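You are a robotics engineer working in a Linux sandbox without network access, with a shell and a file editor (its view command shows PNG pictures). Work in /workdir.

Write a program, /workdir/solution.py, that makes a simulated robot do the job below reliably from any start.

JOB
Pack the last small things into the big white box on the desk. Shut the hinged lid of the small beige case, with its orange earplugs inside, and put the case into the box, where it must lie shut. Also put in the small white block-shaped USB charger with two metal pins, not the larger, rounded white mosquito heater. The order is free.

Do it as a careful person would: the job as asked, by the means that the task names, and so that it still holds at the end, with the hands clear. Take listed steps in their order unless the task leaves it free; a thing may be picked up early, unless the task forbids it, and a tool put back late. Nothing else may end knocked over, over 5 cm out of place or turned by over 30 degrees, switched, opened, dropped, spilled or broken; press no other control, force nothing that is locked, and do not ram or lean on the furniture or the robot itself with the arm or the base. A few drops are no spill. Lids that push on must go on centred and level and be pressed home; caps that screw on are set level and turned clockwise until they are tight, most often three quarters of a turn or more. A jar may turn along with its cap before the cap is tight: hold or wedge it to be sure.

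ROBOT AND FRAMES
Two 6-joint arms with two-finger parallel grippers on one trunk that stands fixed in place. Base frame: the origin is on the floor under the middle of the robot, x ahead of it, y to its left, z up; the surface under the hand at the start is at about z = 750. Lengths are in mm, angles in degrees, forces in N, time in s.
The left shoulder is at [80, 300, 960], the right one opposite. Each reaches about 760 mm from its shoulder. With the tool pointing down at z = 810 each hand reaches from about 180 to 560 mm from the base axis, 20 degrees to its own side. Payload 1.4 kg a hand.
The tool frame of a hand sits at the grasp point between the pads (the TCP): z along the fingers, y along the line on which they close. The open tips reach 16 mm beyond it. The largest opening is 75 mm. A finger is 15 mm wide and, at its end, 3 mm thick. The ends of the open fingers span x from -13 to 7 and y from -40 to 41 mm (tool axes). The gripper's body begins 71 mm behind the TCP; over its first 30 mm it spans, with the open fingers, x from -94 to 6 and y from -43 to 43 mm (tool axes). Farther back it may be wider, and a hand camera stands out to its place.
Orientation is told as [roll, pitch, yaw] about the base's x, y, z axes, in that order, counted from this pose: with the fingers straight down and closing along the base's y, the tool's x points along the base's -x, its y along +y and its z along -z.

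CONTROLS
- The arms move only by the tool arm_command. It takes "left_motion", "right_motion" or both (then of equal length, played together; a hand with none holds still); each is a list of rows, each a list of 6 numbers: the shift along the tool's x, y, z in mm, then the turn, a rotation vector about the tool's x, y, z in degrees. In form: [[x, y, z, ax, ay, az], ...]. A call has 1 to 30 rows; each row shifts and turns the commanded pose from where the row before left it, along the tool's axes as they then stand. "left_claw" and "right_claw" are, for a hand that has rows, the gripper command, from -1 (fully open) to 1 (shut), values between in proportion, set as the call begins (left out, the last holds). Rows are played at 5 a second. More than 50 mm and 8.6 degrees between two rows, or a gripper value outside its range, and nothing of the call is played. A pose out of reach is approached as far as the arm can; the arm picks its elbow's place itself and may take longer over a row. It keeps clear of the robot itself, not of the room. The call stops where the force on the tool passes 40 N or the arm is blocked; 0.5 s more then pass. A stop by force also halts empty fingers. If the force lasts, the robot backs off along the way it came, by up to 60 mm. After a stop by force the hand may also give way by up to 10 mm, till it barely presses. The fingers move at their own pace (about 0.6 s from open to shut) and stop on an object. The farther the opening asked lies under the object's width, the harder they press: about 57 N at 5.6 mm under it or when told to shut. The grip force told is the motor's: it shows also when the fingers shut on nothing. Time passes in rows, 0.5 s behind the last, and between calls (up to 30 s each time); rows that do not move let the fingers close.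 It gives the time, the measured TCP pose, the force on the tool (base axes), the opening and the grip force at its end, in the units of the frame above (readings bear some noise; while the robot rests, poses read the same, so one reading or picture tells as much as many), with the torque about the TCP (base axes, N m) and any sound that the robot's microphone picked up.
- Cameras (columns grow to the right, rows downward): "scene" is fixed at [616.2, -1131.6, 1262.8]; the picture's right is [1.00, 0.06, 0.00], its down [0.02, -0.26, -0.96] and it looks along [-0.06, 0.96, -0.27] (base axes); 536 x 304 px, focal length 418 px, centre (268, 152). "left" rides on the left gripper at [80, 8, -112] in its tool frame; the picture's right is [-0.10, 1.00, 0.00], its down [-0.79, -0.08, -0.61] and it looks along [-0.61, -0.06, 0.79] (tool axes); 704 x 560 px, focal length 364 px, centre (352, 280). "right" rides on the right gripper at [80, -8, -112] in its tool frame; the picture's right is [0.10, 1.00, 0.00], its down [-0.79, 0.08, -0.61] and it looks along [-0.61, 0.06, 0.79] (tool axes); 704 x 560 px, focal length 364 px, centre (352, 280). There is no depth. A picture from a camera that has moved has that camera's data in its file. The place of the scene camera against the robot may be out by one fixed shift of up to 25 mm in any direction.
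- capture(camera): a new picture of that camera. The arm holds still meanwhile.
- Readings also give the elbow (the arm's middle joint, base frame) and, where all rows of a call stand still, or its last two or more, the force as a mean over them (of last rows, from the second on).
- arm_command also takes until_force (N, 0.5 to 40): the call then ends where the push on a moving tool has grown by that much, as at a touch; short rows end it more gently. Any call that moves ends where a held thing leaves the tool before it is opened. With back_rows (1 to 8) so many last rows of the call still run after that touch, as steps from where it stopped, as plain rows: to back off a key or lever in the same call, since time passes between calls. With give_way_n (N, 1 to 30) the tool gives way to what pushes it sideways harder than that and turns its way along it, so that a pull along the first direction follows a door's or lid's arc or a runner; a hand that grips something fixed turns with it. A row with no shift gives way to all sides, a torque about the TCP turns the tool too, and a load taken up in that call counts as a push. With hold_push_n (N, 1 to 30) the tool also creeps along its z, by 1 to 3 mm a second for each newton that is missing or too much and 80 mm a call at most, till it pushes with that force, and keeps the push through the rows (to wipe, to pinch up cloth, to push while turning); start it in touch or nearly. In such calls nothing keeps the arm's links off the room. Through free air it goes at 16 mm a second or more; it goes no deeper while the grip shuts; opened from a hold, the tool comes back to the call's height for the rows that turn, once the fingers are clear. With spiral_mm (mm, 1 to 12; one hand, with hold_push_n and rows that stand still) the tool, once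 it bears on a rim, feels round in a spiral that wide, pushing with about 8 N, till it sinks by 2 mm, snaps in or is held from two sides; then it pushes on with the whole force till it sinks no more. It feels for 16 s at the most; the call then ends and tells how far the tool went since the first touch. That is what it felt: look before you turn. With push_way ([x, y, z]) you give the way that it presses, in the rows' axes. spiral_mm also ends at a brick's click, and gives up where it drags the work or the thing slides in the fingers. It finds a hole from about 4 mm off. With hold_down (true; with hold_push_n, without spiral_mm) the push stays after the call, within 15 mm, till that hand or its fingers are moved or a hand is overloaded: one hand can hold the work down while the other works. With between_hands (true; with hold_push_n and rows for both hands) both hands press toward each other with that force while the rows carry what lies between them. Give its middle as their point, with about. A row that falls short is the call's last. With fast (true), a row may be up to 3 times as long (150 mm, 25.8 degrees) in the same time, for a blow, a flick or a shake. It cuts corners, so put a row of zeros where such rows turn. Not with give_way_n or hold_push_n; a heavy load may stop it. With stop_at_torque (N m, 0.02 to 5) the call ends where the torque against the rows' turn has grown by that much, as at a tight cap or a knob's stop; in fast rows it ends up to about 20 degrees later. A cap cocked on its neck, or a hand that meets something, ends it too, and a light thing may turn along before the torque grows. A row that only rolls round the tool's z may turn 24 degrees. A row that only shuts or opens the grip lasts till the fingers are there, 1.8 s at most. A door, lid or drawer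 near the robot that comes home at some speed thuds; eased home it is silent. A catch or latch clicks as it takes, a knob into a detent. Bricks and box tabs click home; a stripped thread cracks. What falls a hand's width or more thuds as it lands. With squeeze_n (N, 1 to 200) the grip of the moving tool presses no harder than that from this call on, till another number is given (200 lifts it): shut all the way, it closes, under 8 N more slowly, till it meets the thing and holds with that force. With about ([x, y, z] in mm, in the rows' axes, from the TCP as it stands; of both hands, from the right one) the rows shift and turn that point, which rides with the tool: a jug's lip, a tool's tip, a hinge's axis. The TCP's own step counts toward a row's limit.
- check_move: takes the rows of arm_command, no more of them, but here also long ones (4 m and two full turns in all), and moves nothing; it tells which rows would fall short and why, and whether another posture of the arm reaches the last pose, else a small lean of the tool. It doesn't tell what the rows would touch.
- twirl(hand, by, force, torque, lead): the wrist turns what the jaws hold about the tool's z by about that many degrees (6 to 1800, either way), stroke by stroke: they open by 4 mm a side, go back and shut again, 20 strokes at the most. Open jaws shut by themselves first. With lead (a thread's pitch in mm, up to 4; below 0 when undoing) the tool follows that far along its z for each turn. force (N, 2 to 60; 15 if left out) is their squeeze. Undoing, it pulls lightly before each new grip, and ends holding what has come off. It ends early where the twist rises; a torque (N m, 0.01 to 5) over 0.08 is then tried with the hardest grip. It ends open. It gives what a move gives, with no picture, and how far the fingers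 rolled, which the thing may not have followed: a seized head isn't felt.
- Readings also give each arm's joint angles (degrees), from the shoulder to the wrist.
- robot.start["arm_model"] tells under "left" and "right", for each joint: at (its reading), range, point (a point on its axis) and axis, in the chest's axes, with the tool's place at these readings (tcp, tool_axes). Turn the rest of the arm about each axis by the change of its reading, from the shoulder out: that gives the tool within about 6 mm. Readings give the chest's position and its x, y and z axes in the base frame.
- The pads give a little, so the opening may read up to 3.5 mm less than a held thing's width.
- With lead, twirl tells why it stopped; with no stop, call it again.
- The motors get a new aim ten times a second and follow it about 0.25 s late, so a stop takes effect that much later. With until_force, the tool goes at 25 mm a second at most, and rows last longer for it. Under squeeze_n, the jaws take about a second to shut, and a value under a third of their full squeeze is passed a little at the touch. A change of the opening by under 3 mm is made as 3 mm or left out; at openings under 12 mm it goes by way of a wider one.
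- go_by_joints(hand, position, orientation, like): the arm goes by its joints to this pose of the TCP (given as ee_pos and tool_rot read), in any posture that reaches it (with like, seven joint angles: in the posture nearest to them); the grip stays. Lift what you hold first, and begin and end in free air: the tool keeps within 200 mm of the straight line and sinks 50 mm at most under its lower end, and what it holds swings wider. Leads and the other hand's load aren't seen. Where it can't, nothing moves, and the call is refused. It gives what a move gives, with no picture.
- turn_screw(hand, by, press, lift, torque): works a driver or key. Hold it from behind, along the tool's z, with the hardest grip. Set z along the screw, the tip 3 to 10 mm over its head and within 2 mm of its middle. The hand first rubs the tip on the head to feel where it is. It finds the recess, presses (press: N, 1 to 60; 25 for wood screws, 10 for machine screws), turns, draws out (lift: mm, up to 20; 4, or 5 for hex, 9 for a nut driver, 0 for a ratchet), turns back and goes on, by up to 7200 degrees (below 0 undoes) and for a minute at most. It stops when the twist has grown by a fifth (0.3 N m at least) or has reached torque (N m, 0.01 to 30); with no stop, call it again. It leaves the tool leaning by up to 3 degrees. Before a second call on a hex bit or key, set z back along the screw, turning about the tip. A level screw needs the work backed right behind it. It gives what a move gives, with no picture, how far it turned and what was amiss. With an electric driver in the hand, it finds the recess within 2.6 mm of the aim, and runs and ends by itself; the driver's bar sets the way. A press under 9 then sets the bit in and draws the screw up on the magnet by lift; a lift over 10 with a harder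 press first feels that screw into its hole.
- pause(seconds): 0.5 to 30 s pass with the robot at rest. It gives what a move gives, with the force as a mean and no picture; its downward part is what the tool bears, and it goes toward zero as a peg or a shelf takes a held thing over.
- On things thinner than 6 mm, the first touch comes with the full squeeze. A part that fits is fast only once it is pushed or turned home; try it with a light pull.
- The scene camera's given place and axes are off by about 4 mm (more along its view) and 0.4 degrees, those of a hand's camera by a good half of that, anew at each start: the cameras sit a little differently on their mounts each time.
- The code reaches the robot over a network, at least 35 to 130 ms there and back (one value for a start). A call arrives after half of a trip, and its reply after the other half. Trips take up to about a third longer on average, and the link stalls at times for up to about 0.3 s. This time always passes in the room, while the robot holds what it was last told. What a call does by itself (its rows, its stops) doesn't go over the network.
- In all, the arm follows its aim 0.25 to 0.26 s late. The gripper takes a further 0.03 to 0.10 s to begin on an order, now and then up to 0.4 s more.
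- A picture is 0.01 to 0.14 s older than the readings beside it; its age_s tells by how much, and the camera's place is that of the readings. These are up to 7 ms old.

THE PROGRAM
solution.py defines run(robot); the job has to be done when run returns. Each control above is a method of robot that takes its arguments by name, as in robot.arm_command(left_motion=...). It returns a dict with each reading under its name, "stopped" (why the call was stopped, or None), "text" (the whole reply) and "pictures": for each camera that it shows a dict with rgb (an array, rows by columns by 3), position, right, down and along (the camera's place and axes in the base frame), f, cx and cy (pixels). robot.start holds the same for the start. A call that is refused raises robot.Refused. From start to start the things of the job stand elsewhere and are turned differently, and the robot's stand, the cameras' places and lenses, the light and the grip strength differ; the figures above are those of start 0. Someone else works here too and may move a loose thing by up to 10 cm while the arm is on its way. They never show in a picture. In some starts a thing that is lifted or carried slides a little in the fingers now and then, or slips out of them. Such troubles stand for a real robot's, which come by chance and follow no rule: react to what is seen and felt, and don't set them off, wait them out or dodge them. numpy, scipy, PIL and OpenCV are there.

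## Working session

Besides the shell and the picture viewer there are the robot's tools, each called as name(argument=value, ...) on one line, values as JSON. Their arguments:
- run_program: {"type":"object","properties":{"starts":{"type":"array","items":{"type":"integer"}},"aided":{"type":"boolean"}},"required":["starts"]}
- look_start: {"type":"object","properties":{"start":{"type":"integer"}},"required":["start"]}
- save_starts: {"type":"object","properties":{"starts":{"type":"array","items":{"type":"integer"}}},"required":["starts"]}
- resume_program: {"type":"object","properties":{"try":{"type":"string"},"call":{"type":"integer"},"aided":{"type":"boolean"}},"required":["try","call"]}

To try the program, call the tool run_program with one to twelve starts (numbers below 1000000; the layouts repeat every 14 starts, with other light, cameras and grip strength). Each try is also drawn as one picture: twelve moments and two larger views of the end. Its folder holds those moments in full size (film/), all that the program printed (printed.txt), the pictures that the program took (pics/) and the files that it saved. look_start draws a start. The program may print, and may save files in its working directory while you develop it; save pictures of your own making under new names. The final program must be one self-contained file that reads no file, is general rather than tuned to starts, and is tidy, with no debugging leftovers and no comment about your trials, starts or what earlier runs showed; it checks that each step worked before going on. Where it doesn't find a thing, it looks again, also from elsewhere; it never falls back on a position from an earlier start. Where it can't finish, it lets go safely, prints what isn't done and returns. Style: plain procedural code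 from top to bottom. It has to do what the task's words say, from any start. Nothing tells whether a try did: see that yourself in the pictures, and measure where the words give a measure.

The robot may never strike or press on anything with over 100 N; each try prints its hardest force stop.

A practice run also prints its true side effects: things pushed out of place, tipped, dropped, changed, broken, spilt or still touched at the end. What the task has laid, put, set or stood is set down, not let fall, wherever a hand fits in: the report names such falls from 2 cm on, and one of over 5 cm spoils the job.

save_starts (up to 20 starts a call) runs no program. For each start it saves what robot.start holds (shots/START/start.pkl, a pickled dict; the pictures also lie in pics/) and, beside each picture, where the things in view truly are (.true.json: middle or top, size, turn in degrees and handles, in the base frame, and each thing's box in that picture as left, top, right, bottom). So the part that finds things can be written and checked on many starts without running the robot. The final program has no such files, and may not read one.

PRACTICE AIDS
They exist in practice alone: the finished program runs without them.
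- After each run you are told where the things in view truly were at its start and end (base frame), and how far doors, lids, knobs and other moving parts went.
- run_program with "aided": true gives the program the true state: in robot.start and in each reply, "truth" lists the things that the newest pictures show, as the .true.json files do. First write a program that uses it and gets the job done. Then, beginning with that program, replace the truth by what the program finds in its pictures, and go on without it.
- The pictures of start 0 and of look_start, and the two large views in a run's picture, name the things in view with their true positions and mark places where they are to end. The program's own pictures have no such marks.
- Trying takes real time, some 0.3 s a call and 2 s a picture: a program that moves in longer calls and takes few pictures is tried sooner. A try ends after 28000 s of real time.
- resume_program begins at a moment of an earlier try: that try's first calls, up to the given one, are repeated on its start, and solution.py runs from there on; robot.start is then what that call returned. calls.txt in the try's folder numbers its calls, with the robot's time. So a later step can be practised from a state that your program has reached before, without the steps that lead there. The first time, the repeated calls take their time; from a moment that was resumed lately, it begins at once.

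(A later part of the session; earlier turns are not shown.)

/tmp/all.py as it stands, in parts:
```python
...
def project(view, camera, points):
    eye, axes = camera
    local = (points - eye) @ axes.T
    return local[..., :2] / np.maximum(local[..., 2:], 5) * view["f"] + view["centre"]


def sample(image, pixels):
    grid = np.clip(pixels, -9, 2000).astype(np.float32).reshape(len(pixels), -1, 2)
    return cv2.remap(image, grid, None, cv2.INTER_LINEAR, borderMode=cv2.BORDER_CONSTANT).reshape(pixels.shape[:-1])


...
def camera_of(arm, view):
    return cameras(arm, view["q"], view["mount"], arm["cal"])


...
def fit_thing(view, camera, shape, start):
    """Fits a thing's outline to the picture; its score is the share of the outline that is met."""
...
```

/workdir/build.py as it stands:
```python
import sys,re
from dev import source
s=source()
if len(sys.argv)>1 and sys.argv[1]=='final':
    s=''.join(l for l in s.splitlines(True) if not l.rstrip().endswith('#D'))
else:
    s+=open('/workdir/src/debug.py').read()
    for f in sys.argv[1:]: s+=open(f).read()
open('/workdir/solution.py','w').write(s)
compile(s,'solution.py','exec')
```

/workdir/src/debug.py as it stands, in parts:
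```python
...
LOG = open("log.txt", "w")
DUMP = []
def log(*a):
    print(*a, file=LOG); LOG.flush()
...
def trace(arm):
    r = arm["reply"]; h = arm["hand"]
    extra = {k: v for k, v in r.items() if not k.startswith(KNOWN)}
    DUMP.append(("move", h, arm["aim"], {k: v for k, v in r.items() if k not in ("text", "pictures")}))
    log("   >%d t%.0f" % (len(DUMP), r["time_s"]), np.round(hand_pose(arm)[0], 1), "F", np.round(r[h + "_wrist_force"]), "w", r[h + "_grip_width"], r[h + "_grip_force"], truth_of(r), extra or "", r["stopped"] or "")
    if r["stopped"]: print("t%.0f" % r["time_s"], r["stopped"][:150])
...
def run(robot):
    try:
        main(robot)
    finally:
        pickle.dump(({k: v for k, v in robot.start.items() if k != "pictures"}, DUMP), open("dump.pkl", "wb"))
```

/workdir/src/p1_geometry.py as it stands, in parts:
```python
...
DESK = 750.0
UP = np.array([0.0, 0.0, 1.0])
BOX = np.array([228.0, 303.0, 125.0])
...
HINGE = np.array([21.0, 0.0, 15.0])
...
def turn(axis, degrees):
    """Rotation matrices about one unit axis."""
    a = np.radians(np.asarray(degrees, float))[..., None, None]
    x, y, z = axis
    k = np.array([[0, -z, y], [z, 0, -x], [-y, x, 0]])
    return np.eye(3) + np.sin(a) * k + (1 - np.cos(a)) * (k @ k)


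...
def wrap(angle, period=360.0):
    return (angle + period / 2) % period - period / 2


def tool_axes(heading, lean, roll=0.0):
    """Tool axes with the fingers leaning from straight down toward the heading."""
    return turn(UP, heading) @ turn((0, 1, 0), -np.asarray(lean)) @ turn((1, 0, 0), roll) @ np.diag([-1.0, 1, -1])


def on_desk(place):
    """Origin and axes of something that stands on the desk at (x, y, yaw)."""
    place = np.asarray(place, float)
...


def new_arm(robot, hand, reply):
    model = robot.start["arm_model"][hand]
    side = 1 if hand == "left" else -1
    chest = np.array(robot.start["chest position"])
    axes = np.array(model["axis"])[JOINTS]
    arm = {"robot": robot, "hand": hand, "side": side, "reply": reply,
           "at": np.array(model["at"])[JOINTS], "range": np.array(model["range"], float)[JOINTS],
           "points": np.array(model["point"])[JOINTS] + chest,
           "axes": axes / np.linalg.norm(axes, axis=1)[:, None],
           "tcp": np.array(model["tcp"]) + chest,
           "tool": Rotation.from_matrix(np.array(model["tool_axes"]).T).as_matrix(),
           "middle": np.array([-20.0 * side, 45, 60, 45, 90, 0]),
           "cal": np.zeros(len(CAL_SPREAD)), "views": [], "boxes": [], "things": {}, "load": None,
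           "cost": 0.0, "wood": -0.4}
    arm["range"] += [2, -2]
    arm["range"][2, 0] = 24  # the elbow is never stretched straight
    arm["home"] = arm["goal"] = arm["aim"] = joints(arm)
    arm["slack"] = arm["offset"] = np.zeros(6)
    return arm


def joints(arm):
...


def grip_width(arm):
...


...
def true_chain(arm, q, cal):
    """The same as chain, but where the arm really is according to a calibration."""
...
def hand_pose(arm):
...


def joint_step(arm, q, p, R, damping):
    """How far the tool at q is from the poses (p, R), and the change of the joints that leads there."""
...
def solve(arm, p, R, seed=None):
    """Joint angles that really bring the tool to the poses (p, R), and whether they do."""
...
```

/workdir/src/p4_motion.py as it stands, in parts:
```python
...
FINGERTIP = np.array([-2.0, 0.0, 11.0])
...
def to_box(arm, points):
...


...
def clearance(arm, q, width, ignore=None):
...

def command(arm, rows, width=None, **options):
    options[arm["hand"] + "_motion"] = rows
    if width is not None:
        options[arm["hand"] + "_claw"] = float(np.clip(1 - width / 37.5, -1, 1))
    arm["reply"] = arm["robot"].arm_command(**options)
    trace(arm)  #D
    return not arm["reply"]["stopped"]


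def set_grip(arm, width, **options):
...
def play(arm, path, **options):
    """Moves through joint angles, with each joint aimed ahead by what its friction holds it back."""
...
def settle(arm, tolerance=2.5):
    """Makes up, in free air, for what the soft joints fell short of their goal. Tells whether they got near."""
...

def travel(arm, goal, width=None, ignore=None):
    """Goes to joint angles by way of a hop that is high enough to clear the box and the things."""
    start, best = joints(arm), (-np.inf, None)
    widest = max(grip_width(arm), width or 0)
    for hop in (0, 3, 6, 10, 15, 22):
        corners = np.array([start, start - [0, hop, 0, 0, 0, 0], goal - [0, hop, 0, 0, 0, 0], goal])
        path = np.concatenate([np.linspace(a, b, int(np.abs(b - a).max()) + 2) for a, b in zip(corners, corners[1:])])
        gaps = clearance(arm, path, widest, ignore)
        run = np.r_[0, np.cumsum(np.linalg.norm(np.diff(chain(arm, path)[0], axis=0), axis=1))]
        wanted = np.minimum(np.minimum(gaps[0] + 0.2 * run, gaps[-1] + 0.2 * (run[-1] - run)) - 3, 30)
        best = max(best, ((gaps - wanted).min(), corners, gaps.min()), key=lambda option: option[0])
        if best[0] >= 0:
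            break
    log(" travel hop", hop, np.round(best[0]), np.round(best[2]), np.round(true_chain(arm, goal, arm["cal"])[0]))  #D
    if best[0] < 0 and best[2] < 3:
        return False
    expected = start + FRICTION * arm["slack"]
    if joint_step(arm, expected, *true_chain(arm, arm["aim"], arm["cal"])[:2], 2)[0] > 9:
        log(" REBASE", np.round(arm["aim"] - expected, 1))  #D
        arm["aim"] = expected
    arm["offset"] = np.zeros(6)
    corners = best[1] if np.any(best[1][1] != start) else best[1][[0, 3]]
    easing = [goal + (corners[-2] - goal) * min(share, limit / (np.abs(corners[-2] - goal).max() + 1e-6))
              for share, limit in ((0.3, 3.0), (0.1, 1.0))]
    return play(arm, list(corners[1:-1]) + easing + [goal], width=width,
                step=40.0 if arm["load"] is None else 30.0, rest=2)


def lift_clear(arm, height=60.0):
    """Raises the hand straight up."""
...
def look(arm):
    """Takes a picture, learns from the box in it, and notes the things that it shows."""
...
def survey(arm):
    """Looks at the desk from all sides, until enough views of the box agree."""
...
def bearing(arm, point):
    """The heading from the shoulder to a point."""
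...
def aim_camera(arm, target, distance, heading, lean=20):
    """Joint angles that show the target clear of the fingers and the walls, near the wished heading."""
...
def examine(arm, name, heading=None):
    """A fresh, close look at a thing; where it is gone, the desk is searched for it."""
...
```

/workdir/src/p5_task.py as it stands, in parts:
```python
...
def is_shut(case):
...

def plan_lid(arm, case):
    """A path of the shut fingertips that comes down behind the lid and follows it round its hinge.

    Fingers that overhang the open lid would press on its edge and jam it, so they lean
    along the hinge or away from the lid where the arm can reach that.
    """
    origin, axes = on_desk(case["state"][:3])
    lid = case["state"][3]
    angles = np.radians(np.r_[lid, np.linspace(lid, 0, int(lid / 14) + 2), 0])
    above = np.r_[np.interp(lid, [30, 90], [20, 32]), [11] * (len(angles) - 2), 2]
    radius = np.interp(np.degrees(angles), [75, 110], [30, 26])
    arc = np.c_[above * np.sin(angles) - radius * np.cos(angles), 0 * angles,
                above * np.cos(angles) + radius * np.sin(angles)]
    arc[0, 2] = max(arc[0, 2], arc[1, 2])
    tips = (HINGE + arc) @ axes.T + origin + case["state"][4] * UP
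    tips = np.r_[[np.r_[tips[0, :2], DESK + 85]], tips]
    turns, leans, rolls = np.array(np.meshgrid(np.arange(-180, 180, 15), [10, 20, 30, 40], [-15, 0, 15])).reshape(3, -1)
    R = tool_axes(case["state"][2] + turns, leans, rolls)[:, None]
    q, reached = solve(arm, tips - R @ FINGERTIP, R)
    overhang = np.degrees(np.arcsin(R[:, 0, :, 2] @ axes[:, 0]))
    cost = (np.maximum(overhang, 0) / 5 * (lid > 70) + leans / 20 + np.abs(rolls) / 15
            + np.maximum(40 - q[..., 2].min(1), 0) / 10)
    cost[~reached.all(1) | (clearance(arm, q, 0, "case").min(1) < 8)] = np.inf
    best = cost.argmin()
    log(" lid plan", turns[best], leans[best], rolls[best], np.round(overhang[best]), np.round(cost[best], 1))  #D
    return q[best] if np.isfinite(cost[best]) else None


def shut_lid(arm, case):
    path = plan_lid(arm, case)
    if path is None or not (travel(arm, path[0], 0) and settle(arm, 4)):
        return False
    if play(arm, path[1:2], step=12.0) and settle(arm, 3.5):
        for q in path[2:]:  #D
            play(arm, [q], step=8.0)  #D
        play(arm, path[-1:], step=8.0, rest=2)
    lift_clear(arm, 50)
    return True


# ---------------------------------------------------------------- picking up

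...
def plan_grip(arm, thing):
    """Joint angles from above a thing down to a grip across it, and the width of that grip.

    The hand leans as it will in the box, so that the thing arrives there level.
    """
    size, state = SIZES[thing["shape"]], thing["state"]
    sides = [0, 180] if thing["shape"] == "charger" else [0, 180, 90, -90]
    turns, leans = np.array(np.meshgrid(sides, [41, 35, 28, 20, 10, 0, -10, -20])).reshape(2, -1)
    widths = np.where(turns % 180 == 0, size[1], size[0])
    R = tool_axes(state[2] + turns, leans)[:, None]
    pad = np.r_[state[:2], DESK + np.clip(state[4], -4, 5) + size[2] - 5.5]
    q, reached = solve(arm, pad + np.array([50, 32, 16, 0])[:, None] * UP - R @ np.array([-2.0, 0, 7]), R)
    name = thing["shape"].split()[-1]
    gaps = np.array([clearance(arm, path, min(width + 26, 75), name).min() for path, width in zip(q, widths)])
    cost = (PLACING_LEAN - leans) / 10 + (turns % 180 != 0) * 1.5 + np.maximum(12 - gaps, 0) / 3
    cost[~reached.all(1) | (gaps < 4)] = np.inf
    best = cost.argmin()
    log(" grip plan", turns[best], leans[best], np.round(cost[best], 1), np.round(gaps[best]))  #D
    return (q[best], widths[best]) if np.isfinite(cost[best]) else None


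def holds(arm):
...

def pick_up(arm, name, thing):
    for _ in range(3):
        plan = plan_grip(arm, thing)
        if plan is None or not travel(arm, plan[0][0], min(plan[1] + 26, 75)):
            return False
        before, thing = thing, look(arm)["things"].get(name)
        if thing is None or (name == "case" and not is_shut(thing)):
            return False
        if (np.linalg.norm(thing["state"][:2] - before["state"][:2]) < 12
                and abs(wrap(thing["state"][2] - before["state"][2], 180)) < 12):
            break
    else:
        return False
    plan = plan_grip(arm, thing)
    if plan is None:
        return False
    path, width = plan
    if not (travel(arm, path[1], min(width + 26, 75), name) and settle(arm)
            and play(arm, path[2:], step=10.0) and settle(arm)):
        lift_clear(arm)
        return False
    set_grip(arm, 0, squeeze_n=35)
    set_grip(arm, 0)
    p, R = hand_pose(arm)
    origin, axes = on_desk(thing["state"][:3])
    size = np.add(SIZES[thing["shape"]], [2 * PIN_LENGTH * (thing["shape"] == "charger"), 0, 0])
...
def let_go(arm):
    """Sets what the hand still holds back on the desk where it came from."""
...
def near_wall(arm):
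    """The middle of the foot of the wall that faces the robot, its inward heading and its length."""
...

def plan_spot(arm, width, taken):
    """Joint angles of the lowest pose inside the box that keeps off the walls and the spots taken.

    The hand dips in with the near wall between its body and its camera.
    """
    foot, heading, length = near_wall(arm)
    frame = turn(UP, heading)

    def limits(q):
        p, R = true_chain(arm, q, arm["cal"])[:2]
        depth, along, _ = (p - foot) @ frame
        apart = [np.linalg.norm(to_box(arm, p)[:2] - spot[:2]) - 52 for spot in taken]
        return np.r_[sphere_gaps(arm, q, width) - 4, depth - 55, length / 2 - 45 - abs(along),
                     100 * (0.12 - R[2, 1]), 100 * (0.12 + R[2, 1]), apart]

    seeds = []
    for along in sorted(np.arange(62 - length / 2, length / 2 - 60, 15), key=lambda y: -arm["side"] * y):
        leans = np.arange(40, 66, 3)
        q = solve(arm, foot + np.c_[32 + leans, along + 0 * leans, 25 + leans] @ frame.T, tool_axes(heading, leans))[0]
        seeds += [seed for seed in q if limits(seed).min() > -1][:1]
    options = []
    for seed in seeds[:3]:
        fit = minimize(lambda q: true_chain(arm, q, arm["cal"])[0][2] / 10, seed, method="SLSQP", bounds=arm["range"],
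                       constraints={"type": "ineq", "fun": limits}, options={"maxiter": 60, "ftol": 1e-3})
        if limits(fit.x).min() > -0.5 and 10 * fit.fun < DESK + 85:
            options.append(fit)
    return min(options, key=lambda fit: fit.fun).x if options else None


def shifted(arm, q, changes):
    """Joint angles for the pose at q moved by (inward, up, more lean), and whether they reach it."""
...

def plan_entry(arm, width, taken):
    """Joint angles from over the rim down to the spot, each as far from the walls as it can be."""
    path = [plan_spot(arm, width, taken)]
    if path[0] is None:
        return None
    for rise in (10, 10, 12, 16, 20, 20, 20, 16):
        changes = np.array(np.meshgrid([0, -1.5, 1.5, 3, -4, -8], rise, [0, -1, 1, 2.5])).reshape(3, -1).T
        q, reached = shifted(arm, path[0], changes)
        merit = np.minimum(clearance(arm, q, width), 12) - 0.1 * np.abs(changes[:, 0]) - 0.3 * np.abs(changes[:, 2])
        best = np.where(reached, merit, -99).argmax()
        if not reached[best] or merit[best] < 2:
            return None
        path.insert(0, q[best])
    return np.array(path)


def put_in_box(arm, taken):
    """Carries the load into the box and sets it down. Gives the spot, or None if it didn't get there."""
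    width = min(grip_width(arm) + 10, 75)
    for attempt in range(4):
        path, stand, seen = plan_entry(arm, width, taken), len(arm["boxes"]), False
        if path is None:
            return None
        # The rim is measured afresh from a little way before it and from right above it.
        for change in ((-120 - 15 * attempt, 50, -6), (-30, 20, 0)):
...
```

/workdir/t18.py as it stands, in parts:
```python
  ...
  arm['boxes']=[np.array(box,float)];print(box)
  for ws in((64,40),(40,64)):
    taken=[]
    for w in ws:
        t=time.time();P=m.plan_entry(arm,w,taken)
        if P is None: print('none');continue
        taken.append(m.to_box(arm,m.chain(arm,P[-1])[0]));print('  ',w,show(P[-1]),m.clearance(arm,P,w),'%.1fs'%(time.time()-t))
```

```bash
cd /workdir; mkdir -p old && cp -r src old/src_v1 && python3 - <<'E'
import re
p='src/p4_motion.py';s=open(p).read()
s=s.replace('''def travel(arm, goal, width=None, ignore=None):''','''def follow(arm, path, step=10.0):
    """Moves through joint angles one at a time, each time making up for half of the last miss."""
    for q in path:
        if not play(arm, [q], step=step):
            return False
        arm["offset"] = arm["offset"] + 0.5 * joint_step(arm, joints(arm), *true_chain(arm, q, arm["cal"])[:2], 30)[1]
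        log("  follow", np.round(hand_pose(arm)[0] - true_chain(arm, q, arm["cal"])[0], 1), np.round(arm["offset"], 1))  #D
    return True


def travel(arm, goal, width=None, ignore=None):''')
s=s.replace('''    trace(arm)  #D
''','''    arm["clicked"] |= "click" in str(arm["reply"].get("heard"))
    trace(arm)  #D
''')
open(p,'w').write(s)
p='src/p1_geometry.py';s=open(p).read()
s=s.replace('''"cost": 0.0, "wood": -0.4}''','''"cost": 0.0, "wood": -0.4, "clicked": False, "spots": []}''')
open(p,'w').write(s)

p='src/p5_task.py';s=open(p).read()
a=s.index('def plan_lid');b=s.index('# ---------------------------------------------------------------- picking up')
s=s[:a]+'''def plan_lid(arm, case):
    """A path of the shut fingertips that comes down behind the lid and follows it round its hinge.

    An upright lid is only tipped over, by its top, as the light case slides away from a push
    lower down. Fingers that overhang it would press on its edge and jam it, so they lean along
    the hinge or away from the lid where the arm can reach that.
    """
    origin, axes = on_desk(case["state"][:3])
    lid = max(case["state"][3], 0)
    last, radius = (52, 35) if lid > 72 else (0, 28)
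    angles = np.radians(np.r_[lid, np.linspace(lid, last, int((lid - last) / 14) + 2)])
    above = np.r_[np.interp(lid, [30, 90], [22, 30]), [11] * (len(angles) - 1)]
    arc = np.c_[above * np.sin(angles) - radius * np.cos(angles), 0 * angles,
                above * np.cos(angles) + radius * np.sin(angles)]
    arc[0, 2] = max(arc[0, 2], arc[1, 2])
    tips = (HINGE + arc) @ axes.T + origin + np.clip(case["state"][4], -3, 3) * UP
    tips = np.r_[[np.r_[tips[0, :2], DESK + 85]], tips]
    turns, leans, rolls = np.array(np.meshgrid(np.arange(-180, 180, 15), [10, 20, 30, 40], [-15, 0, 15])).reshape(3, -1)
    R = tool_axes(case["state"][2] + turns, leans, rolls)[:, None]
    q, reached = solve(arm, tips - R @ FINGERTIP, R)
    overhang = np.degrees(np.arcsin(R[:, 0, :, 2] @ axes[:, 0]))
    cost = (np.maximum(overhang, 0) / 5 * (lid > 60) + leans / 20 + np.abs(rolls) / 15
            + np.maximum(45 - q[..., 2].min(1), 0) / 10)
    cost[~reached.all(1) | (clearance(arm, q, 0, "case").min(1) < 8)] = np.inf
    best = cost.argmin()
    log(" lid plan", turns[best], leans[best], rolls[best], np.round(overhang[best]), np.round(cost[best], 1), np.round(q[best][:, 2].min()))  #D
    return (q[best], last) if np.isfinite(cost[best]) else None


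def push_lid(arm, case):
    """One stroke on the lid. Where that lays the lid down, it is pressed till its catch clicks."""
    plan = plan_lid(arm, case)
    if plan is None or not (travel(arm, plan[0][0], 0) and settle(arm, 4)):
        return False
    path, last = plan
    arm["clicked"] = False
    if play(arm, path[1:2], step=12.0) and settle(arm, 3.5) and follow(arm, path[2:], 8.0) and last == 0:
        p, R = true_chain(arm, path[-1], arm["cal"])[:2]
        for q in solve(arm, p - np.outer([6, 12, 20, 30], UP), R, path[-1])[0]:
            if arm["clicked"] or not play(arm, [q], step=8.0):
                break
    lift_clear(arm, 50)
    arm["things"]["case"] = dict(case, state=np.r_[case["state"][:3], last, 0])
    return True


'''+s[b:]

s=s.replace('size[2] - 5.5]','size[2] - 4.5]')
a=s.index('def pick_up');b=s.index('    path, width = plan\n')
s=s[:a]+'''def still_there(arm, name, thing):
    """A last look from above the grip. Gives the thing's best known state, or None if it has moved."""
    view = look(arm)
    seen = view["things"].get(name)
    if seen is None or seen["score"] < 0.8:
        seen = fit_thing(view, camera_of(arm, view), thing["shape"], thing["state"])
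    change = seen["state"] - thing["state"]
    log(" still there", np.round(change, 1), np.round(seen["score"], 2))  #D
    if seen["score"] < 0.3 or np.linalg.norm(change[:2]) > 10 or abs(wrap(change[2], 180)) > 12:
        return None
    arm["things"][name] = seen if seen["score"] > 0.8 and seen["shape"] == thing["shape"] else thing
    return arm["things"][name]


def pick_up(arm, name, thing):
    plan = plan_grip(arm, thing)
    if plan is None or not travel(arm, plan[0][0], min(plan[1] + 26, 75)):
        return False
    thing = still_there(arm, name, thing)
    plan = thing and plan_grip(arm, thing)
    if plan is None:
        return False
'''+s[b:]
s=s.replace('np.array([50, 32, 16, 0])','np.array([58, 32, 16, 0])')

s=s.replace('''def plan_spot(arm, width, taken):''','''def plan_spot(arm, width):''').replace('for spot in taken]','for spot in arm["spots"]]')
s=s.replace('''        seeds += [seed for seed in q if limits(seed).min() > -1][:1]
    options = []
    for seed in seeds[:3]:''','''        slack = np.minimum([limits(seed).min() for seed in q], 0)
        seeds.append((slack.max(), q[slack.argmax()]))
    options = []
    for _, seed in sorted(seeds, key=lambda item: -item[0])[:4]:''')
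s=s.replace('def plan_entry(arm, width, taken)','def plan_entry(arm, width)').replace('plan_spot(arm, width, taken)','plan_spot(arm, width)')
s=s.replace('''        merit = np.minimum(clearance(arm, q, width), 12) - 0.1 * np.abs(changes[:, 0]) - 0.3 * np.abs(changes[:, 2])
        best = np.where(reached, merit, -99).argmax()
        if not reached[best] or merit[best] < 2:''','''        gaps = np.where(reached, clearance(arm, q, width), -99)
        merit = np.minimum(gaps, 14) + 0.15 * np.minimum(q[:, 2], 42) - np.abs(changes) @ [0.1, 0, 0.3]
        best = merit.argmax()
        if gaps[best] < 2:''')
a=s.index('def put_in_box')
s=s[:a]+'''def put_in_box(arm):
    """Carries the load into the box and sets it down. Tells whether it got that far."""
    width = min(grip_width(arm) + 10, 75)
    for attempt in range(4):
        path, stand, seen = plan_entry(arm, width), len(arm["boxes"]), False
        if path is None:
            return False
        # The rim is measured afresh from a little way before it and from right above it.
        for change in ((-100 - 15 * attempt, 45, -6), (-15, 15, 0)):
            if not (travel(arm, shifted(arm, path[0], change)[0]) and holds(arm)):
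                return False
            seen = look(arm)["box seen"] or seen
            if len(arm["boxes"]) != stand:
                break
        if seen and len(arm["boxes"]) == stand:
            break
    else:
        return False
    path = plan_entry(arm, width)
    if path is None or not (travel(arm, path[0]) and holds(arm)):
        return False
    heights = true_chain(arm, path, arm["cal"])[0][:, 2]
    log(" entry", np.round(true_chain(arm, path[[0, 4, 8]], arm["cal"])[0]).tolist(), np.round(clearance(arm, path, width)), np.round(path[:, 2]))  #D
    for stage in [*range(1, len(path)), -1, -1]:
        if not (follow(arm, path[[stage]]) and holds(arm)) or hand_pose(arm)[0][2] < heights[-1] + 3:
            break
    p = hand_pose(arm)[0]
    log(" down", stage, np.round(p, 1), np.round(clearance(arm, joints(arm), width), 1))  #D
    arrived = p[2] < heights[-1] + 20 or not holds(arm)
    if arrived:
        set_grip(arm, width)
        arm["load"] = None
        arm["spots"].append(to_box(arm, p))
    follow(arm, path[heights > p[2] + 5][::-1], 14.0)
    return arrived


def peek(arm, earlier=None):
    """The floor of the box as seen from above, as a map of colours with 2 mm to the pixel."""
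    foot, heading, _ = near_wall(arm)
    if earlier and earlier["stand"] == len(arm["boxes"]):
        q = earlier["q"]
    else:
        q = aim_camera(arm, foot + turn(UP, heading) @ [80, 60 * arm["side"], 20], 270, heading - 120 * arm["side"], 0)
    if q is None or not travel(arm, q, 0):
        return None
    view = look(arm)
    origin, axes = on_desk(arm["boxes"][-1])
    half = BOX / 2 - 8
    grid = np.mgrid[-half[0]:half[0]:2, -half[1]:half[1]:2, 20:21][..., 0].transpose(1, 2, 0)
    pixels = project(view, camera_of(arm, view), grid @ axes.T + origin)
    colours = np.stack([sample(cv2.GaussianBlur(layer, (0, 0), 1.5), pixels) for layer in cv2.split(view["rgb"])], -1)
    return {"q": q, "stand": len(arm["boxes"]), "colours": np.log(colours + 10), "shown": sample(view["free"], pixels) > 0.99}


def news_in_box(before, after):
    """The areas (mm2) of what has come into the box between two peeks, and of what is orange in it."""
    if before is None or after is None:
        return 0, 0
    shown = before["shown"] & after["shown"]
    changes = [after["colours"] - np.roll(before["colours"], (i, j), (0, 1)) for i in range(-4, 5) for j in range(-4, 5)]
    changes = [np.abs(change - np.median(change[shown], axis=0)).max(-1) * shown for change in changes]
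    new = cv2.morphologyEx(np.uint8(min(changes, key=np.sum) > 0.14), cv2.MORPH_OPEN, np.ones((5, 5), np.uint8)) > 0
    redness = after["colours"][..., 0] - after["colours"][..., 1]
    log(" news", 4 * new.sum(), 4 * (new & (redness > np.median(redness[shown]) + 0.4)).sum())  #D
    PEEKS.append((before, after, new))  #D
    return 4 * new.sum(), 4 * (new & (redness > np.median(redness[shown]) + 0.4)).sum()


# ---------------------------------------------------------------- the job

def pack(arm, name):
    """Gets one thing into the box, trying again after whatever goes wrong on the way."""
    before, heading, presses = peek(arm), None, 0
    for _ in range(12):
        thing = examine(arm, name, heading)
        if thing is None:
            break
        if name == "case" and (not is_shut(thing) or (not arm["clicked"] and presses < 2)):
            presses += is_shut(thing)
            push_lid(arm, thing)
            heading = bearing(arm, thing["state"])
            heading += wrap(thing["state"][2] + 90 - heading, 180)
        elif pick_up(arm, name, thing):
            if not put_in_box(arm):
                let_go(arm)
            elif news_in_box(before, peek(arm, before))[0] > 300:
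                return True
    return False


def run(robot):
    todo, reply = ["charger", "case"], robot.start
    for hand in ("right",):
        arm = new_arm(robot, hand, reply)
        if survey(arm):
            todo = [name for name in todo if not pack(arm, name)]
        travel(arm, arm["home"], 75)
        reply = arm["reply"]
        if not todo:
            break
    print("Not done:", todo)


'''
open(p,'w').write(s)
p='src/debug.py';s=open(p).read()
s=s.replace('DUMP = []','DUMP = []\nPEEKS = []').replace('''open("dump.pkl", "wb"))''','''open("dump.pkl", "wb"))
        pickle.dump(PEEKS, open("peeks.pkl", "wb"))''')
open(p,'w').write(s)
E
sed -i 's/taken=\[\]/arm["spots"]=taken=[]/; s/plan_entry(arm,w,taken)/plan_entry(arm,w)/; s/for ws in((64,40),(40,64))/for ws in((40,64),)/; s/m.clearance(arm,P,w),/m.clearance(arm,P,w),P[:,2],m.chain(arm,P)[0][:,0],/' t18.py; python3 t18.py; python3 build.py
```

```text
[736, -13, -1.0]
   40 [ 688.2 -107.   788.7] [  6.  -41.1  -4.9] [18.3 80.7 24.  34.8 99.3 17.5] [41.2 32.4 23.4 14.5  7.2  6.   5.7  4.2  4. ] [41.6 42.1 41.6 41.8 41.5 38.6 33.1 33.3 24. ] [694.2 694.2 695.7 695.7 695.7 697.2 694.2 691.2 688.2] 0.5s
   64 [697.8 -55.9 797.2] [ 10.3 -47.7  -5.6] [ 22.3  81.7  24.   26.7 100.6  18.7] [54.  47.9 43.4 28.7 15.6 12.1  7.5  4.5  4. ] [42.  41.2 41.9 42.  36.7 25.4 26.7 32.4 24. ] [703.8 705.3 705.3 705.3 705.3 706.8 703.8 700.8 697.8] 0.5s
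[748, -10, -1.0]
   40 [ 705.1 -101.1  794.2] [  9.8 -45.2  -7.5] [18.1 81.3 24.  29.3 98.6 18. ] [47.2 37.6 27.3 17.3  8.6  6.6  5.9  4.4  4. ] [41.5 41.9 41.5 41.7 41.4 35.6 29.5 32.8 24. ] [703.1 703.1 704.6 704.6 704.6 712.6 709.6 708.1 705.1] 0.5s
   64 [716.5 -50.4 805.2] [ 11.6 -53.5  -4.5] [ 22.2  82.6  24.   19.7 100.   15.8] [49.1 44.9 43.4 30.9 14.9 13.   7.8  4.8  4. ] [41.  41.4 42.1 42.2 41.7 24.3 25.9 31.5 24. ] [717.5 717.5 717.5 717.5 717.5 725.5 722.5 719.5 716.5] 0.6s
[760, -13, -1]
   40 [ 722.1 -106.2  800.1] [  8.4 -50.2  -6.3] [ 17.8  82.   24.   24.1 100.2  15.4] [51.3 39.9 28.6 18.   8.1  5.7  5.4  4.4  4. ] [41.3 41.6 42.2 42.3 41.8 39.8 37.5 32.3 24. ] [724.1 724.1 724.1 724.1 724.1 728.1 728.1 725.1 722.1] 0.5s
   64 [732.1 -55.1 811.7] [ 13.  -57.8  -6. ] [ 21.6  83.4  24.   14.5 100.5  14.5] [47.6 43.8 41.4 32.3 15.1 12.6  8.   5.   4. ] [41.7 42.1 41.5 41.6 42.3 26.4 25.1 30.8 24. ] [728.6 728.6 730.1 730.1 731.6 739.6 738.1 735.1 732.1] 0.8s
```

run_program(starts=[2,3,5,11,0,13], aided=true)

```text
start 2: the program ran to its end; ended at 854 s after 484 calls; force stops 13, the hardest at 40 N; side effects: none; picture: runs/012_start2/film.png
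truly, at the start (base frame, mm): earplug case lid middle [508.0, 50.0, 785.0], turned to 100.0 degrees (shut 0.0, open 115.0); beige earplug case middle [480.0, 50.0, 757.0], turned -90.0 degrees; big white box middle [736.0, -13.0, 812.0], turned -91.0 degrees; white usb charger middle [500.0, -130.0, 763.0], turned -89.0 degrees; orange earplug middle [474.0, 50.0, 759.0], turned 0.0 degrees; orange earplug middle [486.0, 50.0, 759.0], turned -179.0 degrees; white carton of cotton pads middle [668.0, 122.0, 762.0], turned -91.0 degrees; flat white carton of floss middle [733.0, 121.0, 758.0], turned -91.0 degrees; thick white supply flex middle [614.0, 612.0, 738.0]
truly, at the end (base frame, mm): earplug case lid middle [684.0, -89.0, 785.0], turned to -0.0 degrees (shut 0.0, open 115.0); beige earplug case middle [683.0, -92.0, 775.0], turned -91.0 degrees; big white box middle [728.0, -18.0, 812.0], turned -92.0 degrees; white usb charger middle [526.0, -135.0, 763.0], turned -77.0 degrees; white carton of cotton pads middle [662.0, 119.0, 762.0], turned -92.0 degrees; orange earplug middle [694.0, -92.0, 775.0], turned 143.0 degrees; orange earplug middle [688.0, -84.0, 773.0], turned -179.0 degrees; flat white carton of floss middle [727.0, 117.0, 758.0], turned -92.0 degrees; thick white supply flex middle [614.0, 612.0, 738.0]; slim white toothbrush carton middle [733.0, 48.0, 762.0], turned -92.0 degrees
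truly, parts that move: earplug case lid turns from 0 (shut) to 115 (open) degrees: 100 at the start, -0 to 100 on the way, -0 at the end
t69 stopped in row 3 (right hand): the force on the tool passed its limit at 40 N (the readings are from after the stop); the commanded pose is now the me
t130 stopped in row 2 (right hand): the force on the tool passed its limit at 40 N (the readings are from after the stop); the commanded pose is now the me
t189 stopped in row 2 (right hand): the force on the tool passed its limit at 40 N (the readings are from after the stop); the commanded pose is now the me
t251 stopped in row 3 (right hand): the force on the tool passed its limit at 40 N (the readings are from after the stop); the commanded pose is now the me
t314 stopped in row 3 (right hand): the force on the tool passed its limit at 40 N (the readings are from after the stop); the commanded pose is now the me
t373 stopped in row 3 (right hand): the force on the tool passed its limit at 40 N (the readings are from after the stop); the commanded pose is now the me
t436 stopped in row 3 (right hand): the force on the tool passed its limit at 40 N (the readings are from after the stop); the commanded pose is now the me
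t493 stopped in row 3 (right hand): the force on the tool passed its limit at 40 N (the readings are from after the stop); the commanded pose is now the me
t550 stopped in row 3 (right hand): the force on the tool passed its limit at 40 N (the readings are from after the stop); the commanded pose is now the me
t612 stopped in row 2 (right hand): the force on the tool passed its limit at 40 N (the readings are from after the stop); the commanded pose is now the me
t670 stopped in row 3 (right hand): the force on the tool passed its limit at 40 N (the readings are from after the stop); the commanded pose is now the me
t730 stopped in row 3 (right hand): the force on the tool passed its limit at 40 N (the readings are from after the stop); the commanded pose is now the me
t834 stopped in row 3 (right hand): the force on the tool passed its limit at 40 N (the readings are from after the stop); the commanded pose is now the me
Not done: ['charger']

start 3: the program ran to its end; ended at 175 s after 109 calls; force stops 0; side effects: none; picture: runs/012_start3/film.png
truly, at the start (base frame, mm): earplug case lid middle [508.0, 50.0, 785.0], turned to 100.0 degrees (shut 0.0, open 115.0); beige earplug case middle [480.0, 50.0, 757.0], turned -90.0 degrees; big white box middle [736.0, -13.0, 812.0], turned -91.0 degrees; white usb charger middle [500.0, -130.0, 763.0], turned -89.0 degrees; orange earplug middle [474.0, 50.0, 759.0], turned 0.0 degrees; orange earplug middle [486.0, 50.0, 759.0], turned -179.0 degrees; white carton of cotton pads middle [668.0, 122.0, 762.0], turned -91.0 degrees; flat white carton of floss middle [733.0, 121.0, 758.0], turned -91.0 degrees; thick white supply flex middle [614.0, 612.0, 738.0]; slim white toothbrush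 carton middle [739.0, 53.0, 762.0], turned -91.0 degrees; cap of the shampoo tube middle [722.0, 21.0, 767.0], turned -92.0 degrees
truly, at the end (base frame, mm): earplug case lid middle [698.0, -60.0, 779.0], turned to -0.0 degrees (shut 0.0, open 115.0); beige earplug case middle [698.0, -57.0, 769.0], turned -79.0 degrees; big white box middle [729.0, -16.0, 812.0], turned -91.0 degrees; white carton of cotton pads middle [661.0, 119.0, 762.0], turned -91.0 degrees; orange earplug middle [688.0, -62.0, 770.0], turned -90.0 degrees; flat white carton of floss middle [726.0, 118.0, 758.0], turned -91.0 degrees; orange earplug middle [696.0, -66.0, 768.0], turned 1.0 degrees; thick white supply flex middle [614.0, 612.0, 738.0]; slim white toothbrush carton middle [732.0, 49.0, 762.0], turned -91.0 degrees; cap of the shampoo tube middle [715.0, 18.0, 767.0], turned -92.0 degrees
truly, parts that move: earplug case lid turns from 0 (shut) to 115 (open) degrees: 100 at the start, -0 to 100 on the way, -0 at the end; red switch of the socket block turns from -12 (shut) to 12 (open) degrees: -12 at the start, -12 to -12 on the way, -12 at the end
Not done: []

start 5: the program ran to its end; ended at 175 s after 108 calls; force stops 0; side effects: none; picture: runs/012_start5/film.png
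truly, at the start (base frame, mm): earplug case lid middle [508.0, 50.0, 785.0], turned to 100.0 degrees (shut 0.0, open 115.0); beige earplug case middle [480.0, 50.0, 757.0], turned -90.0 degrees; big white box middle [736.0, -13.0, 812.0], turned -91.0 degrees; white usb charger middle [500.0, -130.0, 763.0], turned -89.0 degrees; orange earplug middle [474.0, 50.0, 759.0], turned 0.0 degrees; orange earplug middle [486.0, 50.0, 759.0], turned -179.0 degrees; white carton of cotton pads middle [668.0, 122.0, 762.0], turned -91.0 degrees; flat white carton of floss middle [733.0, 121.0, 758.0], turned -91.0 degrees; thick white supply flex middle [614.0, 612.0, 738.0]; slim white toothbrush carton middle [739.0, 53.0, 762.0], turned -91.0 degrees; cap of the shampoo tube middle [722.0, 21.0, 767.0], turned -92.0 degrees
truly, at the end (base frame, mm): earplug case lid middle [708.0, -62.0, 781.0], turned to -0.0 degrees (shut 0.0, open 115.0); beige earplug case middle [710.0, -59.0, 771.0], turned -90.0 degrees; big white box middle [736.0, -13.0, 812.0], turned -91.0 degrees; white carton of cotton pads middle [668.0, 122.0, 762.0], turned -91.0 degrees; flat white carton of floss middle [733.0, 121.0, 758.0], turned -91.0 degrees; orange earplug middle [705.0, -67.0, 770.0], turned 13.0 degrees; orange earplug middle [699.0, -56.0, 773.0], turned -22.0 degrees; thick white supply flex middle [614.0, 612.0, 738.0]; slim white toothbrush carton middle [739.0, 52.0, 762.0], turned -91.0 degrees; cap of the shampoo tube middle [722.0, 21.0, 767.0], turned -92.0 degrees
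truly, parts that move: earplug case lid turns from 0 (shut) to 115 (open) degrees: 100 at the start, -0 to 100 on the way, -0 at the end; red switch of the socket block turns from -12 (shut) to 12 (open) degrees: -12 at the start, -12 to -12 on the way, -12 at the end
Not done: []

start 11: the program ran to its end; ended at 178 s after 106 calls; force stops 0; side effects: earplug case was dropped, not set down; beige earplug case was let fall 7 cm into its place; picture: runs/012_start11/film.png
truly, at the start (base frame, mm): earplug case lid middle [508.0, 50.0, 785.0], turned to 100.0 degrees (shut 0.0, open 115.0); beige earplug case middle [480.0, 50.0, 757.0], turned -90.0 degrees; big white box middle [736.0, -13.0, 812.0], turned -91.0 degrees; white usb charger middle [500.0, -130.0, 763.0], turned -89.0 degrees; orange earplug middle [474.0, 50.0, 759.0], turned 0.0 degrees; orange earplug middle [486.0, 50.0, 759.0], turned -179.0 degrees; white carton of cotton pads middle [668.0, 122.0, 762.0], turned -91.0 degrees; flat white carton of floss middle [733.0, 121.0, 758.0], turned -91.0 degrees; thick white supply flex middle [614.0, 612.0, 738.0]; slim white toothbrush carton middle [739.0, 53.0, 762.0], turned -91.0 degrees; cap of the shampoo tube middle [722.0, 21.0, 767.0], turned -92.0 degrees
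truly, at the end (base frame, mm): earplug case lid middle [734.0, -40.0, 777.0], turned to -0.0 degrees (shut 0.0, open 115.0); beige earplug case middle [731.0, -40.0, 767.0], turned -114.0 degrees; big white box middle [729.0, -18.0, 812.0], turned -92.0 degrees; white carton of cotton pads middle [662.0, 118.0, 762.0], turned -92.0 degrees; pale pouch with a shower cap middle [679.0, -48.0, 759.0]; flat white carton of floss middle [727.0, 116.0, 758.0], turned -92.0 degrees; thick white supply flex middle [614.0, 612.0, 738.0]; slim white toothbrush carton middle [732.0, 48.0, 762.0], turned -92.0 degrees; cap of the shampoo tube middle [715.0, 16.0, 767.0], turned -91.0 degrees; orange earplug middle [736.0, -36.0, 767.0], turned -24.0 degrees
truly, parts that move: earplug case lid turns from 0 (shut) to 115 (open) degrees: 100 at the start, -0 to 100 on the way, -0 at the end
Not done: []

start 0: the program ran to its end; ended at 185 s after 107 calls; force stops 0; side effects: none; picture: runs/012_start0/film.png
truly, at the start (base frame, mm): earplug case lid middle [508.0, 0.0, 785.0], turned to 100.0 degrees (shut 0.0, open 115.0); beige earplug case middle [480.0, 0.0, 757.0], turned -90.0 degrees; big white box middle [736.0, -63.0, 812.0], turned -91.0 degrees; white usb charger middle [500.0, -180.0, 763.0], turned -89.0 degrees; orange earplug middle [474.0, 0.0, 759.0], turned 0.0 degrees; orange earplug middle [486.0, 0.0, 759.0], turned -179.0 degrees; thick white supply flex middle [614.0, 562.0, 738.0]; white carton of cotton pads middle [668.0, 72.0, 762.0], turned -91.0 degrees; flat white carton of floss middle [733.0, 71.0, 758.0], turned -91.0 degrees
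truly, at the end (base frame, mm): earplug case lid middle [696.0, -110.0, 781.0], turned to -0.0 degrees (shut 0.0, open 115.0); beige earplug case middle [697.0, -108.0, 771.0], turned -89.0 degrees; big white box middle [736.0, -63.0, 812.0], turned -91.0 degrees; orange earplug middle [686.0, -107.0, 772.0], turned -14.0 degrees; orange earplug middle [695.0, -117.0, 771.0], turned 69.0 degrees; thick white supply flex middle [614.0, 562.0, 738.0]; white carton of cotton pads middle [668.0, 72.0, 762.0], turned -91.0 degrees; flat white carton of floss middle [733.0, 71.0, 758.0], turned -91.0 degrees
truly, parts that move: earplug case lid turns from 0 (shut) to 115 (open) degrees: 100 at the start, -0 to 100 on the way, -0 at the end
Not done: []

start 13: the program ran to its end; ended at 174 s after 109 calls; force stops 0; side effects: none; picture: runs/012_start13/film.png
truly, at the start (base frame, mm): earplug case lid middle [508.0, 50.0, 785.0], turned to 100.0 degrees (shut 0.0, open 115.0); beige earplug case middle [480.0, 50.0, 757.0], turned -90.0 degrees; big white box middle [736.0, -13.0, 812.0], turned -91.0 degrees; white usb charger middle [500.0, -130.0, 763.0], turned -89.0 degrees; orange earplug middle [474.0, 50.0, 759.0], turned 0.0 degrees; orange earplug middle [486.0, 50.0, 759.0], turned -179.0 degrees; white carton of cotton pads middle [668.0, 122.0, 762.0], turned -91.0 degrees; flat white carton of floss middle [733.0, 121.0, 758.0], turned -91.0 degrees; thick white supply flex middle [614.0, 612.0, 738.0]; pale pouch with a shower cap middle [686.0, -49.0, 759.0]; slim white toothbrush carton middle [739.0, 53.0, 762.0], turned -91.0 degrees; cap of the shampoo tube middle [722.0, 21.0, 767.0], turned -92.0 degrees
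truly, at the end (base frame, mm): earplug case lid middle [671.0, -66.0, 782.0], turned to -0.0 degrees (shut 0.0, open 115.0); beige earplug case middle [672.0, -67.0, 772.0], turned -121.0 degrees; big white box middle [711.0, -22.0, 812.0], turned -92.0 degrees; white carton of cotton pads middle [646.0, 114.0, 762.0], turned -92.0 degrees; orange earplug middle [661.0, -71.0, 772.0], turned -57.0 degrees; orange earplug middle [667.0, -55.0, 772.0], turned 158.0 degrees; flat white carton of floss middle [711.0, 112.0, 758.0], turned -92.0 degrees; pale pouch with a shower cap middle [663.0, -47.0, 759.0]; thick white supply flex middle [614.0, 612.0, 738.0]; slim white toothbrush carton middle [716.0, 43.0, 762.0], turned -92.0 degrees; cap of the shampoo tube middle [698.0, 12.0, 767.0], turned -93.0 degrees; black comb middle [702.0, -11.0, 755.0], turned -96.0 degrees; white carton of thread middle [783.0, 109.0, 762.0], turned -92.0 degrees
truly, parts that move: earplug case lid turns from 0 (shut) to 115 (open) degrees: 100 at the start, -0 to 100 on the way, -0 at the end
Not done: []
```

```bash
cd /workdir; cat > pl.sh <<'E'
#!/bin/bash
# placing part of a log: $1 run, $2 which entry
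awk -v n=$2 '/ entry/{c++} c==n{print; if(/news|travel/)exit}' $1/log.txt | sed -E 's/ lid [-0-9]+//; s/ F / F/; s/ w [0-9.]+ [0-9.]+//; s/ case 480,[05]*,757 y-90 t0//; s/ y-9[0-9] t0//; s/  */ /g' | awk '/follow/{sub(/\] \[.*/,"]");printf "%s\n",$0;next} /^ >/{printf "%s",substr($0,1,135); next} {print}' 
E
chmod +x pl.sh; ./pl.sh runs/012_start2 1; echo; ./pl.sh runs/012_start11 2;  echo; ./pl.sh runs/012_start13 2
```

```text
 entry [[649.0, -110.0, 906.0], [655.0, -111.0, 830.0], [651.0, -110.0, 782.0]] [20. 21. 22. 16. 9. 6. 5. 5. 4.] [41. 41. 41. 41. 39. 34. 33. 24. 24.]
 >33 t61 [ 649. -108.8 887.1] F[-11. -3. -2.] box 736,-13,812 charger 684,-101,879 y-88 t90  follow [-1.1 1.7 -2.5]
 >34 t63 [ 648.8 -110.4 863. ] F[-6. -1. -0.] box 736,-13,812 charger 683,-103,855 y-68 t88  follow [-2.7 0.1 -6.5]
 >35 t64 [ 655.3 -110.2 850.1] F[-11. -4. -2.] box 736,-13,812 charger 689,-103,843 y-73 t88  follow [2.2 0.4 0.5]
 >36 t65 [ 656.4 -110. 830.8] F[1. 1. 1.] box 736,-13,812 charger 688,-103,824 y-64 t87  follow [1.9 0.6 1.2]
 >37 t66 [ 674.9 -105.7 842.4] F[-12. -3. 2.] box 736,-13,812 charger 686,-105,807 y-60 t87  follow [16.3 5.1 28.8]
 >38 t68 [ 659.9 -110.3 810.2] F[-13. -4. 1.] box 736,-13,812 charger 686,-106,807 y-60 t87  follow [2.9 0.4 8.7]
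 >39 t69 [ 660.7 -110.4 808.1] F[-10. -4. -0.] box 736,-13,812 charger 688,-106,807 y-65 t87 {'stops so far': '1, the hardest at 40 N'} down 7 [ 660.7 -110.4 808.1] 6.9
 >40 t70 [ 658.6 -111.4 815.7] F[12. 5. -2.] box 736,-13,812 charger 684,-107,808 y-56 t86 {'stops so far': '1, the hardest at 40 N'}  follow [ 0.1 -0.6 2.1]
 >41 t71 [ 654.7 -109.8 836.4] F[11. 3. -0.] box 736,-13,812 charger 694,-104,843 y-83 t89 {'stops so far': '1, the hardest at 40 N'}  follow [0.1 0.9 6.8]
 >42 t72 [ 648.4 -112.3 845.7] F[10. 3. 0.] box 736,-13,812 charger 683,-107,835 y-59 t87 {'stops so far': '1, the hardest at 40 N'}  follow [-4.6 -1.7 -3.8]
 >43 t73 [ 650.8 -111.8 866.8] F[ 7. 2. -0.] box 736,-13,812 charger 687,-107,857 y-75 t88 {'stops so far': '1, the hardest at 40 N'}  follow [-0.7 -1.3 -2.7]
 >44 t75 [ 653. -110.7 896. ] F[9. 2. 0.] box 736,-13,812 charger 689,-106,885 y-96 t91 {'stops so far': '1, the hardest at 40 N'}  follow [ 2.9 -0.2 6.4]
 >45 t76 [ 646.4 -112.2 903.8] F[ 4. 1. -1.] box 736,-13,812 charger 684,-107,894 y-94 t90 {'stops so far': '1, the hardest at 40 N'}  follow [-2.2 -1.8 -1.7]
 travel hop 15 3.0 18.0 [ 473. -149. 832.]

 entry [[711.0, -53.0, 930.0], [715.0, -53.0, 854.0], [712.0, -53.0, 806.0]] [50. 44. 43. 32. 17. 12. 8. 5. 4.] [42. 41. 42. 41. 39. 27. 26. 31. 24.]
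 >90 t151 [711. -52.6 911.7] F[4. 2. 0.] case 714,-58,906 y-84 t23 box 729,-18,812 charger 736,-86,768 y1 t77  follow [-1. 0.6 -2.7]
 >91 t152 [711.4 -52.9 892.1] F[-4. -1. 0.] case 715,-59,887 y-84 t23 box 729,-18,812 charger 736,-86,768 y1 t77  follow [-0.6 0.3 -2.3]
 >92 t154 [714.1 -53.5 871.8] F[-12. -4. 1.] case 716,-59,865 y-85 t22 box 729,-18,812 charger 736,-86,768 y1 t77  follow [ 0.5 -0.3 -2.6]
 >93 t155 [714.7 -52.2 857.2] F[-3. -2. 1.] case 717,-59,851 y-84 t22 box 729,-18,812 charger 736,-86,768 y1 t77  follow [-0.3 1. 2.8]
 >94 t156 [710.9 -56.6 809.1] F[12. 6. -4.] case 726,-58,839 y-85 t21 box 729,-18,812 charger 736,-86,768 y1 t77  follow [ -8.2 -3.3 -29.3]
 down 5 [710.9 -56.6 809.1] 3.1
 >95 t158 [714. -55.7 810.8] F[11. 5. -2.] case 731,-40,767 y-114 t17 box 729,-18,812 charger 736,-88,768 y1 t77  >96 t159 [720.4 -50.8 844.8] F[-13. -6. 0.] case 731,-40,767 y-114 t17 box 729,-18,812 charger 736,-88,768 y1 t77  follow [ 5.8 2.5 28.4]
 >97 t160 [712.9 -55.5 809.5] F[-5. -2. 1.] case 731,-40,767 y-114 t17 box 729,-18,812 charger 736,-88,768 y1 t77  follow [ -4.7 -2.2 -16.8]
 >98 t162 [726. -53.1 863.5] F[ 6. 3. -0.] case 731,-40,767 y-114 t17 box 729,-18,812 charger 736,-88,768 y1 t77  follow [ 6.9 0.3 25.1]
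 >99 t163 [719.5 -53. 869.6] F[-10. -5. -1.] case 731,-40,767 y-114 t17 box 729,-18,812 charger 735,-88,768 y1 t77  follow [ 4.4 0.3 15.2]
 >100 t164 [707.2 -55.3 854.6] F[-6. -3. -2.] case 731,-40,767 y-114 t17 box 729,-18,812 charger 735,-88,768 y1 t77  follow [ -6.4 -2. -19.8]
 >101 t165 [711.2 -53.7 888.1] F[ 2. 0. -1.] case 731,-40,767 y-114 t17 box 729,-18,812 charger 735,-88,768 y1 t77  follow [-0.9 -0.5 -6.3]
 >102 t167 [712.3 -52.5 913.9] F[ 0. -0. -2.] case 731,-40,767 y-114 t17 box 729,-18,812 charger 735,-88,768 y1 t77  follow [ 0.2 0.7 -0.5]
 >103 t168 [711.2 -53.6 933.5] F[11. 5. -0.] case 731,-40,767 y-114 t17 box 729,-18,812 charger 735,-88,768 y1 t77  follow [ 0.6 -0.5 3.1]
 travel hop 0 2.0 29.0 [671. -58. 929.]

 entry [[697.0, -64.0, 920.0], [698.0, -64.0, 844.0], [691.0, -64.0, 796.0]] [56. 50. 42. 28. 15. 12. 7. 4. 4.] [42. 41. 42. 42. 37. 26. 27. 32. 24.]
 >89 t142 [696. -64.3 901.7] F[-5. -2. 0.] case 695,-64,892 y-88 t17 box 719,-21,812 charger 719,-88,768 y27 t75  follow [-2.2 -0.1 -2. ]
 >90 t143 [697.3 -64.7 878.6] F[-7. -3. 0.] case 696,-65,869 y-88 t17 box 719,-21,812 charger 719,-88,768 y27 t75  follow [-0.9 -0.6 -5.1]
 >91 t144 [697.4 -64.9 865.6] F[-2. -1. 1.] case 696,-65,855 y-89 t16 box 719,-21,812 charger 719,-88,768 y27 t75  follow [-0.8 -0.8 1.9]
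 >92 t146 [698.5 -63.9 844.3] F[-3. -0. 1.] case 695,-65,834 y-89 t14 box 719,-21,812 charger 719,-88,768 y27 t75  follow [0.3 0.2 0.6]
 >93 t147 [693.7 -67.9 806.8] F[11. 5. -0.] case 704,-62,830 y-89 t14 box 719,-21,812 charger 719,-88,768 y27 t75  follow [ -6. -3.8 -20.9]
 >94 t148 [697.2 -64.9 804.6] F[10. 5. -2.] case 692,-67,800 y-89 t12 box 719,-21,812 charger 719,-88,768 y27 t75  follow [ 0.5 -0.8 -11.1]
 >95 t149 [705.5 -61.2 840. ] F[-10. -4. -1.] case 682,-70,799 y-90 t12 box 716,-21,812 charger 717,-88,768 y26 t75  follow [11.8 2.8 34.4]
 >96 t151 [691.3 -64. 800.4] F[-9. -3. 2.] case 686,-67,796 y-90 t10 box 716,-21,812 charger 718,-87,768 y26 t76  follow [ 0.6 -0.2 4.8]
 >97 t152 [696.8 -61.7 806.4] F[2. 1. 2.] case 686,-67,796 y-89 t11 box 716,-21,812 charger 719,-87,768 y26 t77  follow [ 6.1 2.1 10.8]
 >98 t153 [696.5 -61.8 805.3] F[1. 0. 2.] case 686,-67,796 y-89 t11 box 716,-21,812 charger 719,-87,768 y26 t77  follow [5.8 2. 9.7]
 down -1 [696.5 -61.8 805.3] 6.2
 >99 t154 [690.4 -64.3 799.2] F[-4. -1. 2.] case 677,-67,772 y-122 t9 box 716,-21,812 charger 720,-87,768 y27 t77  >100 t156 [690.1 -67. 807.4] F[ 2. 1. -1.] case 675,-67,772 y-121 t8 box 714,-22,812 charger 718,-87,768 y27 t77  follow [-6.6 -2.9 -8.2]
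 >101 t157 [698.1 -65.8 829.8] F[ 9. 4. -2.] case 675,-67,772 y-121 t8 box 714,-22,812 charger 718,-87,768 y27 t77  follow [-1.6 -1.6 2.1]
 >102 t158 [702.4 -62. 855.6] F[-9. -4. -2.] case 673,-67,772 y-121 t8 box 711,-22,812 charger 716,-88,768 y27 t77  follow [ 4.2 2.1 11.9]
 >103 t159 [693.2 -65.7 844. ] F[-4. -3. -3.] case 672,-67,772 y-121 t7 box 711,-22,812 charger 715,-88,768 y27 t77  follow [ -5. -1.6 -19.7]
 >104 t160 [693.2 -65.9 871.1] F[ 3. 1. -2.] case 672,-67,772 y-121 t7 box 711,-22,812 charger 715,-88,768 y27 t77  follow [ -5. -1.7 -12.6]
 >105 t162 [697.1 -63.9 903.7] F[ 3. 1. -1.] case 672,-67,772 y-121 t7 box 711,-22,812 charger 715,-88,768 y27 t77  follow [-1.1 0.2 0. ]
 >106 t163 [695. -63.4 916.3] F[ 7. 4. -2.] case 672,-67,772 y-121 t7 box 711,-22,812 charger 715,-88,768 y27 t77  follow [-1.7 0.7 -3.4]
 travel hop 3 3.0 30.0 [661. -64. 930.]
```

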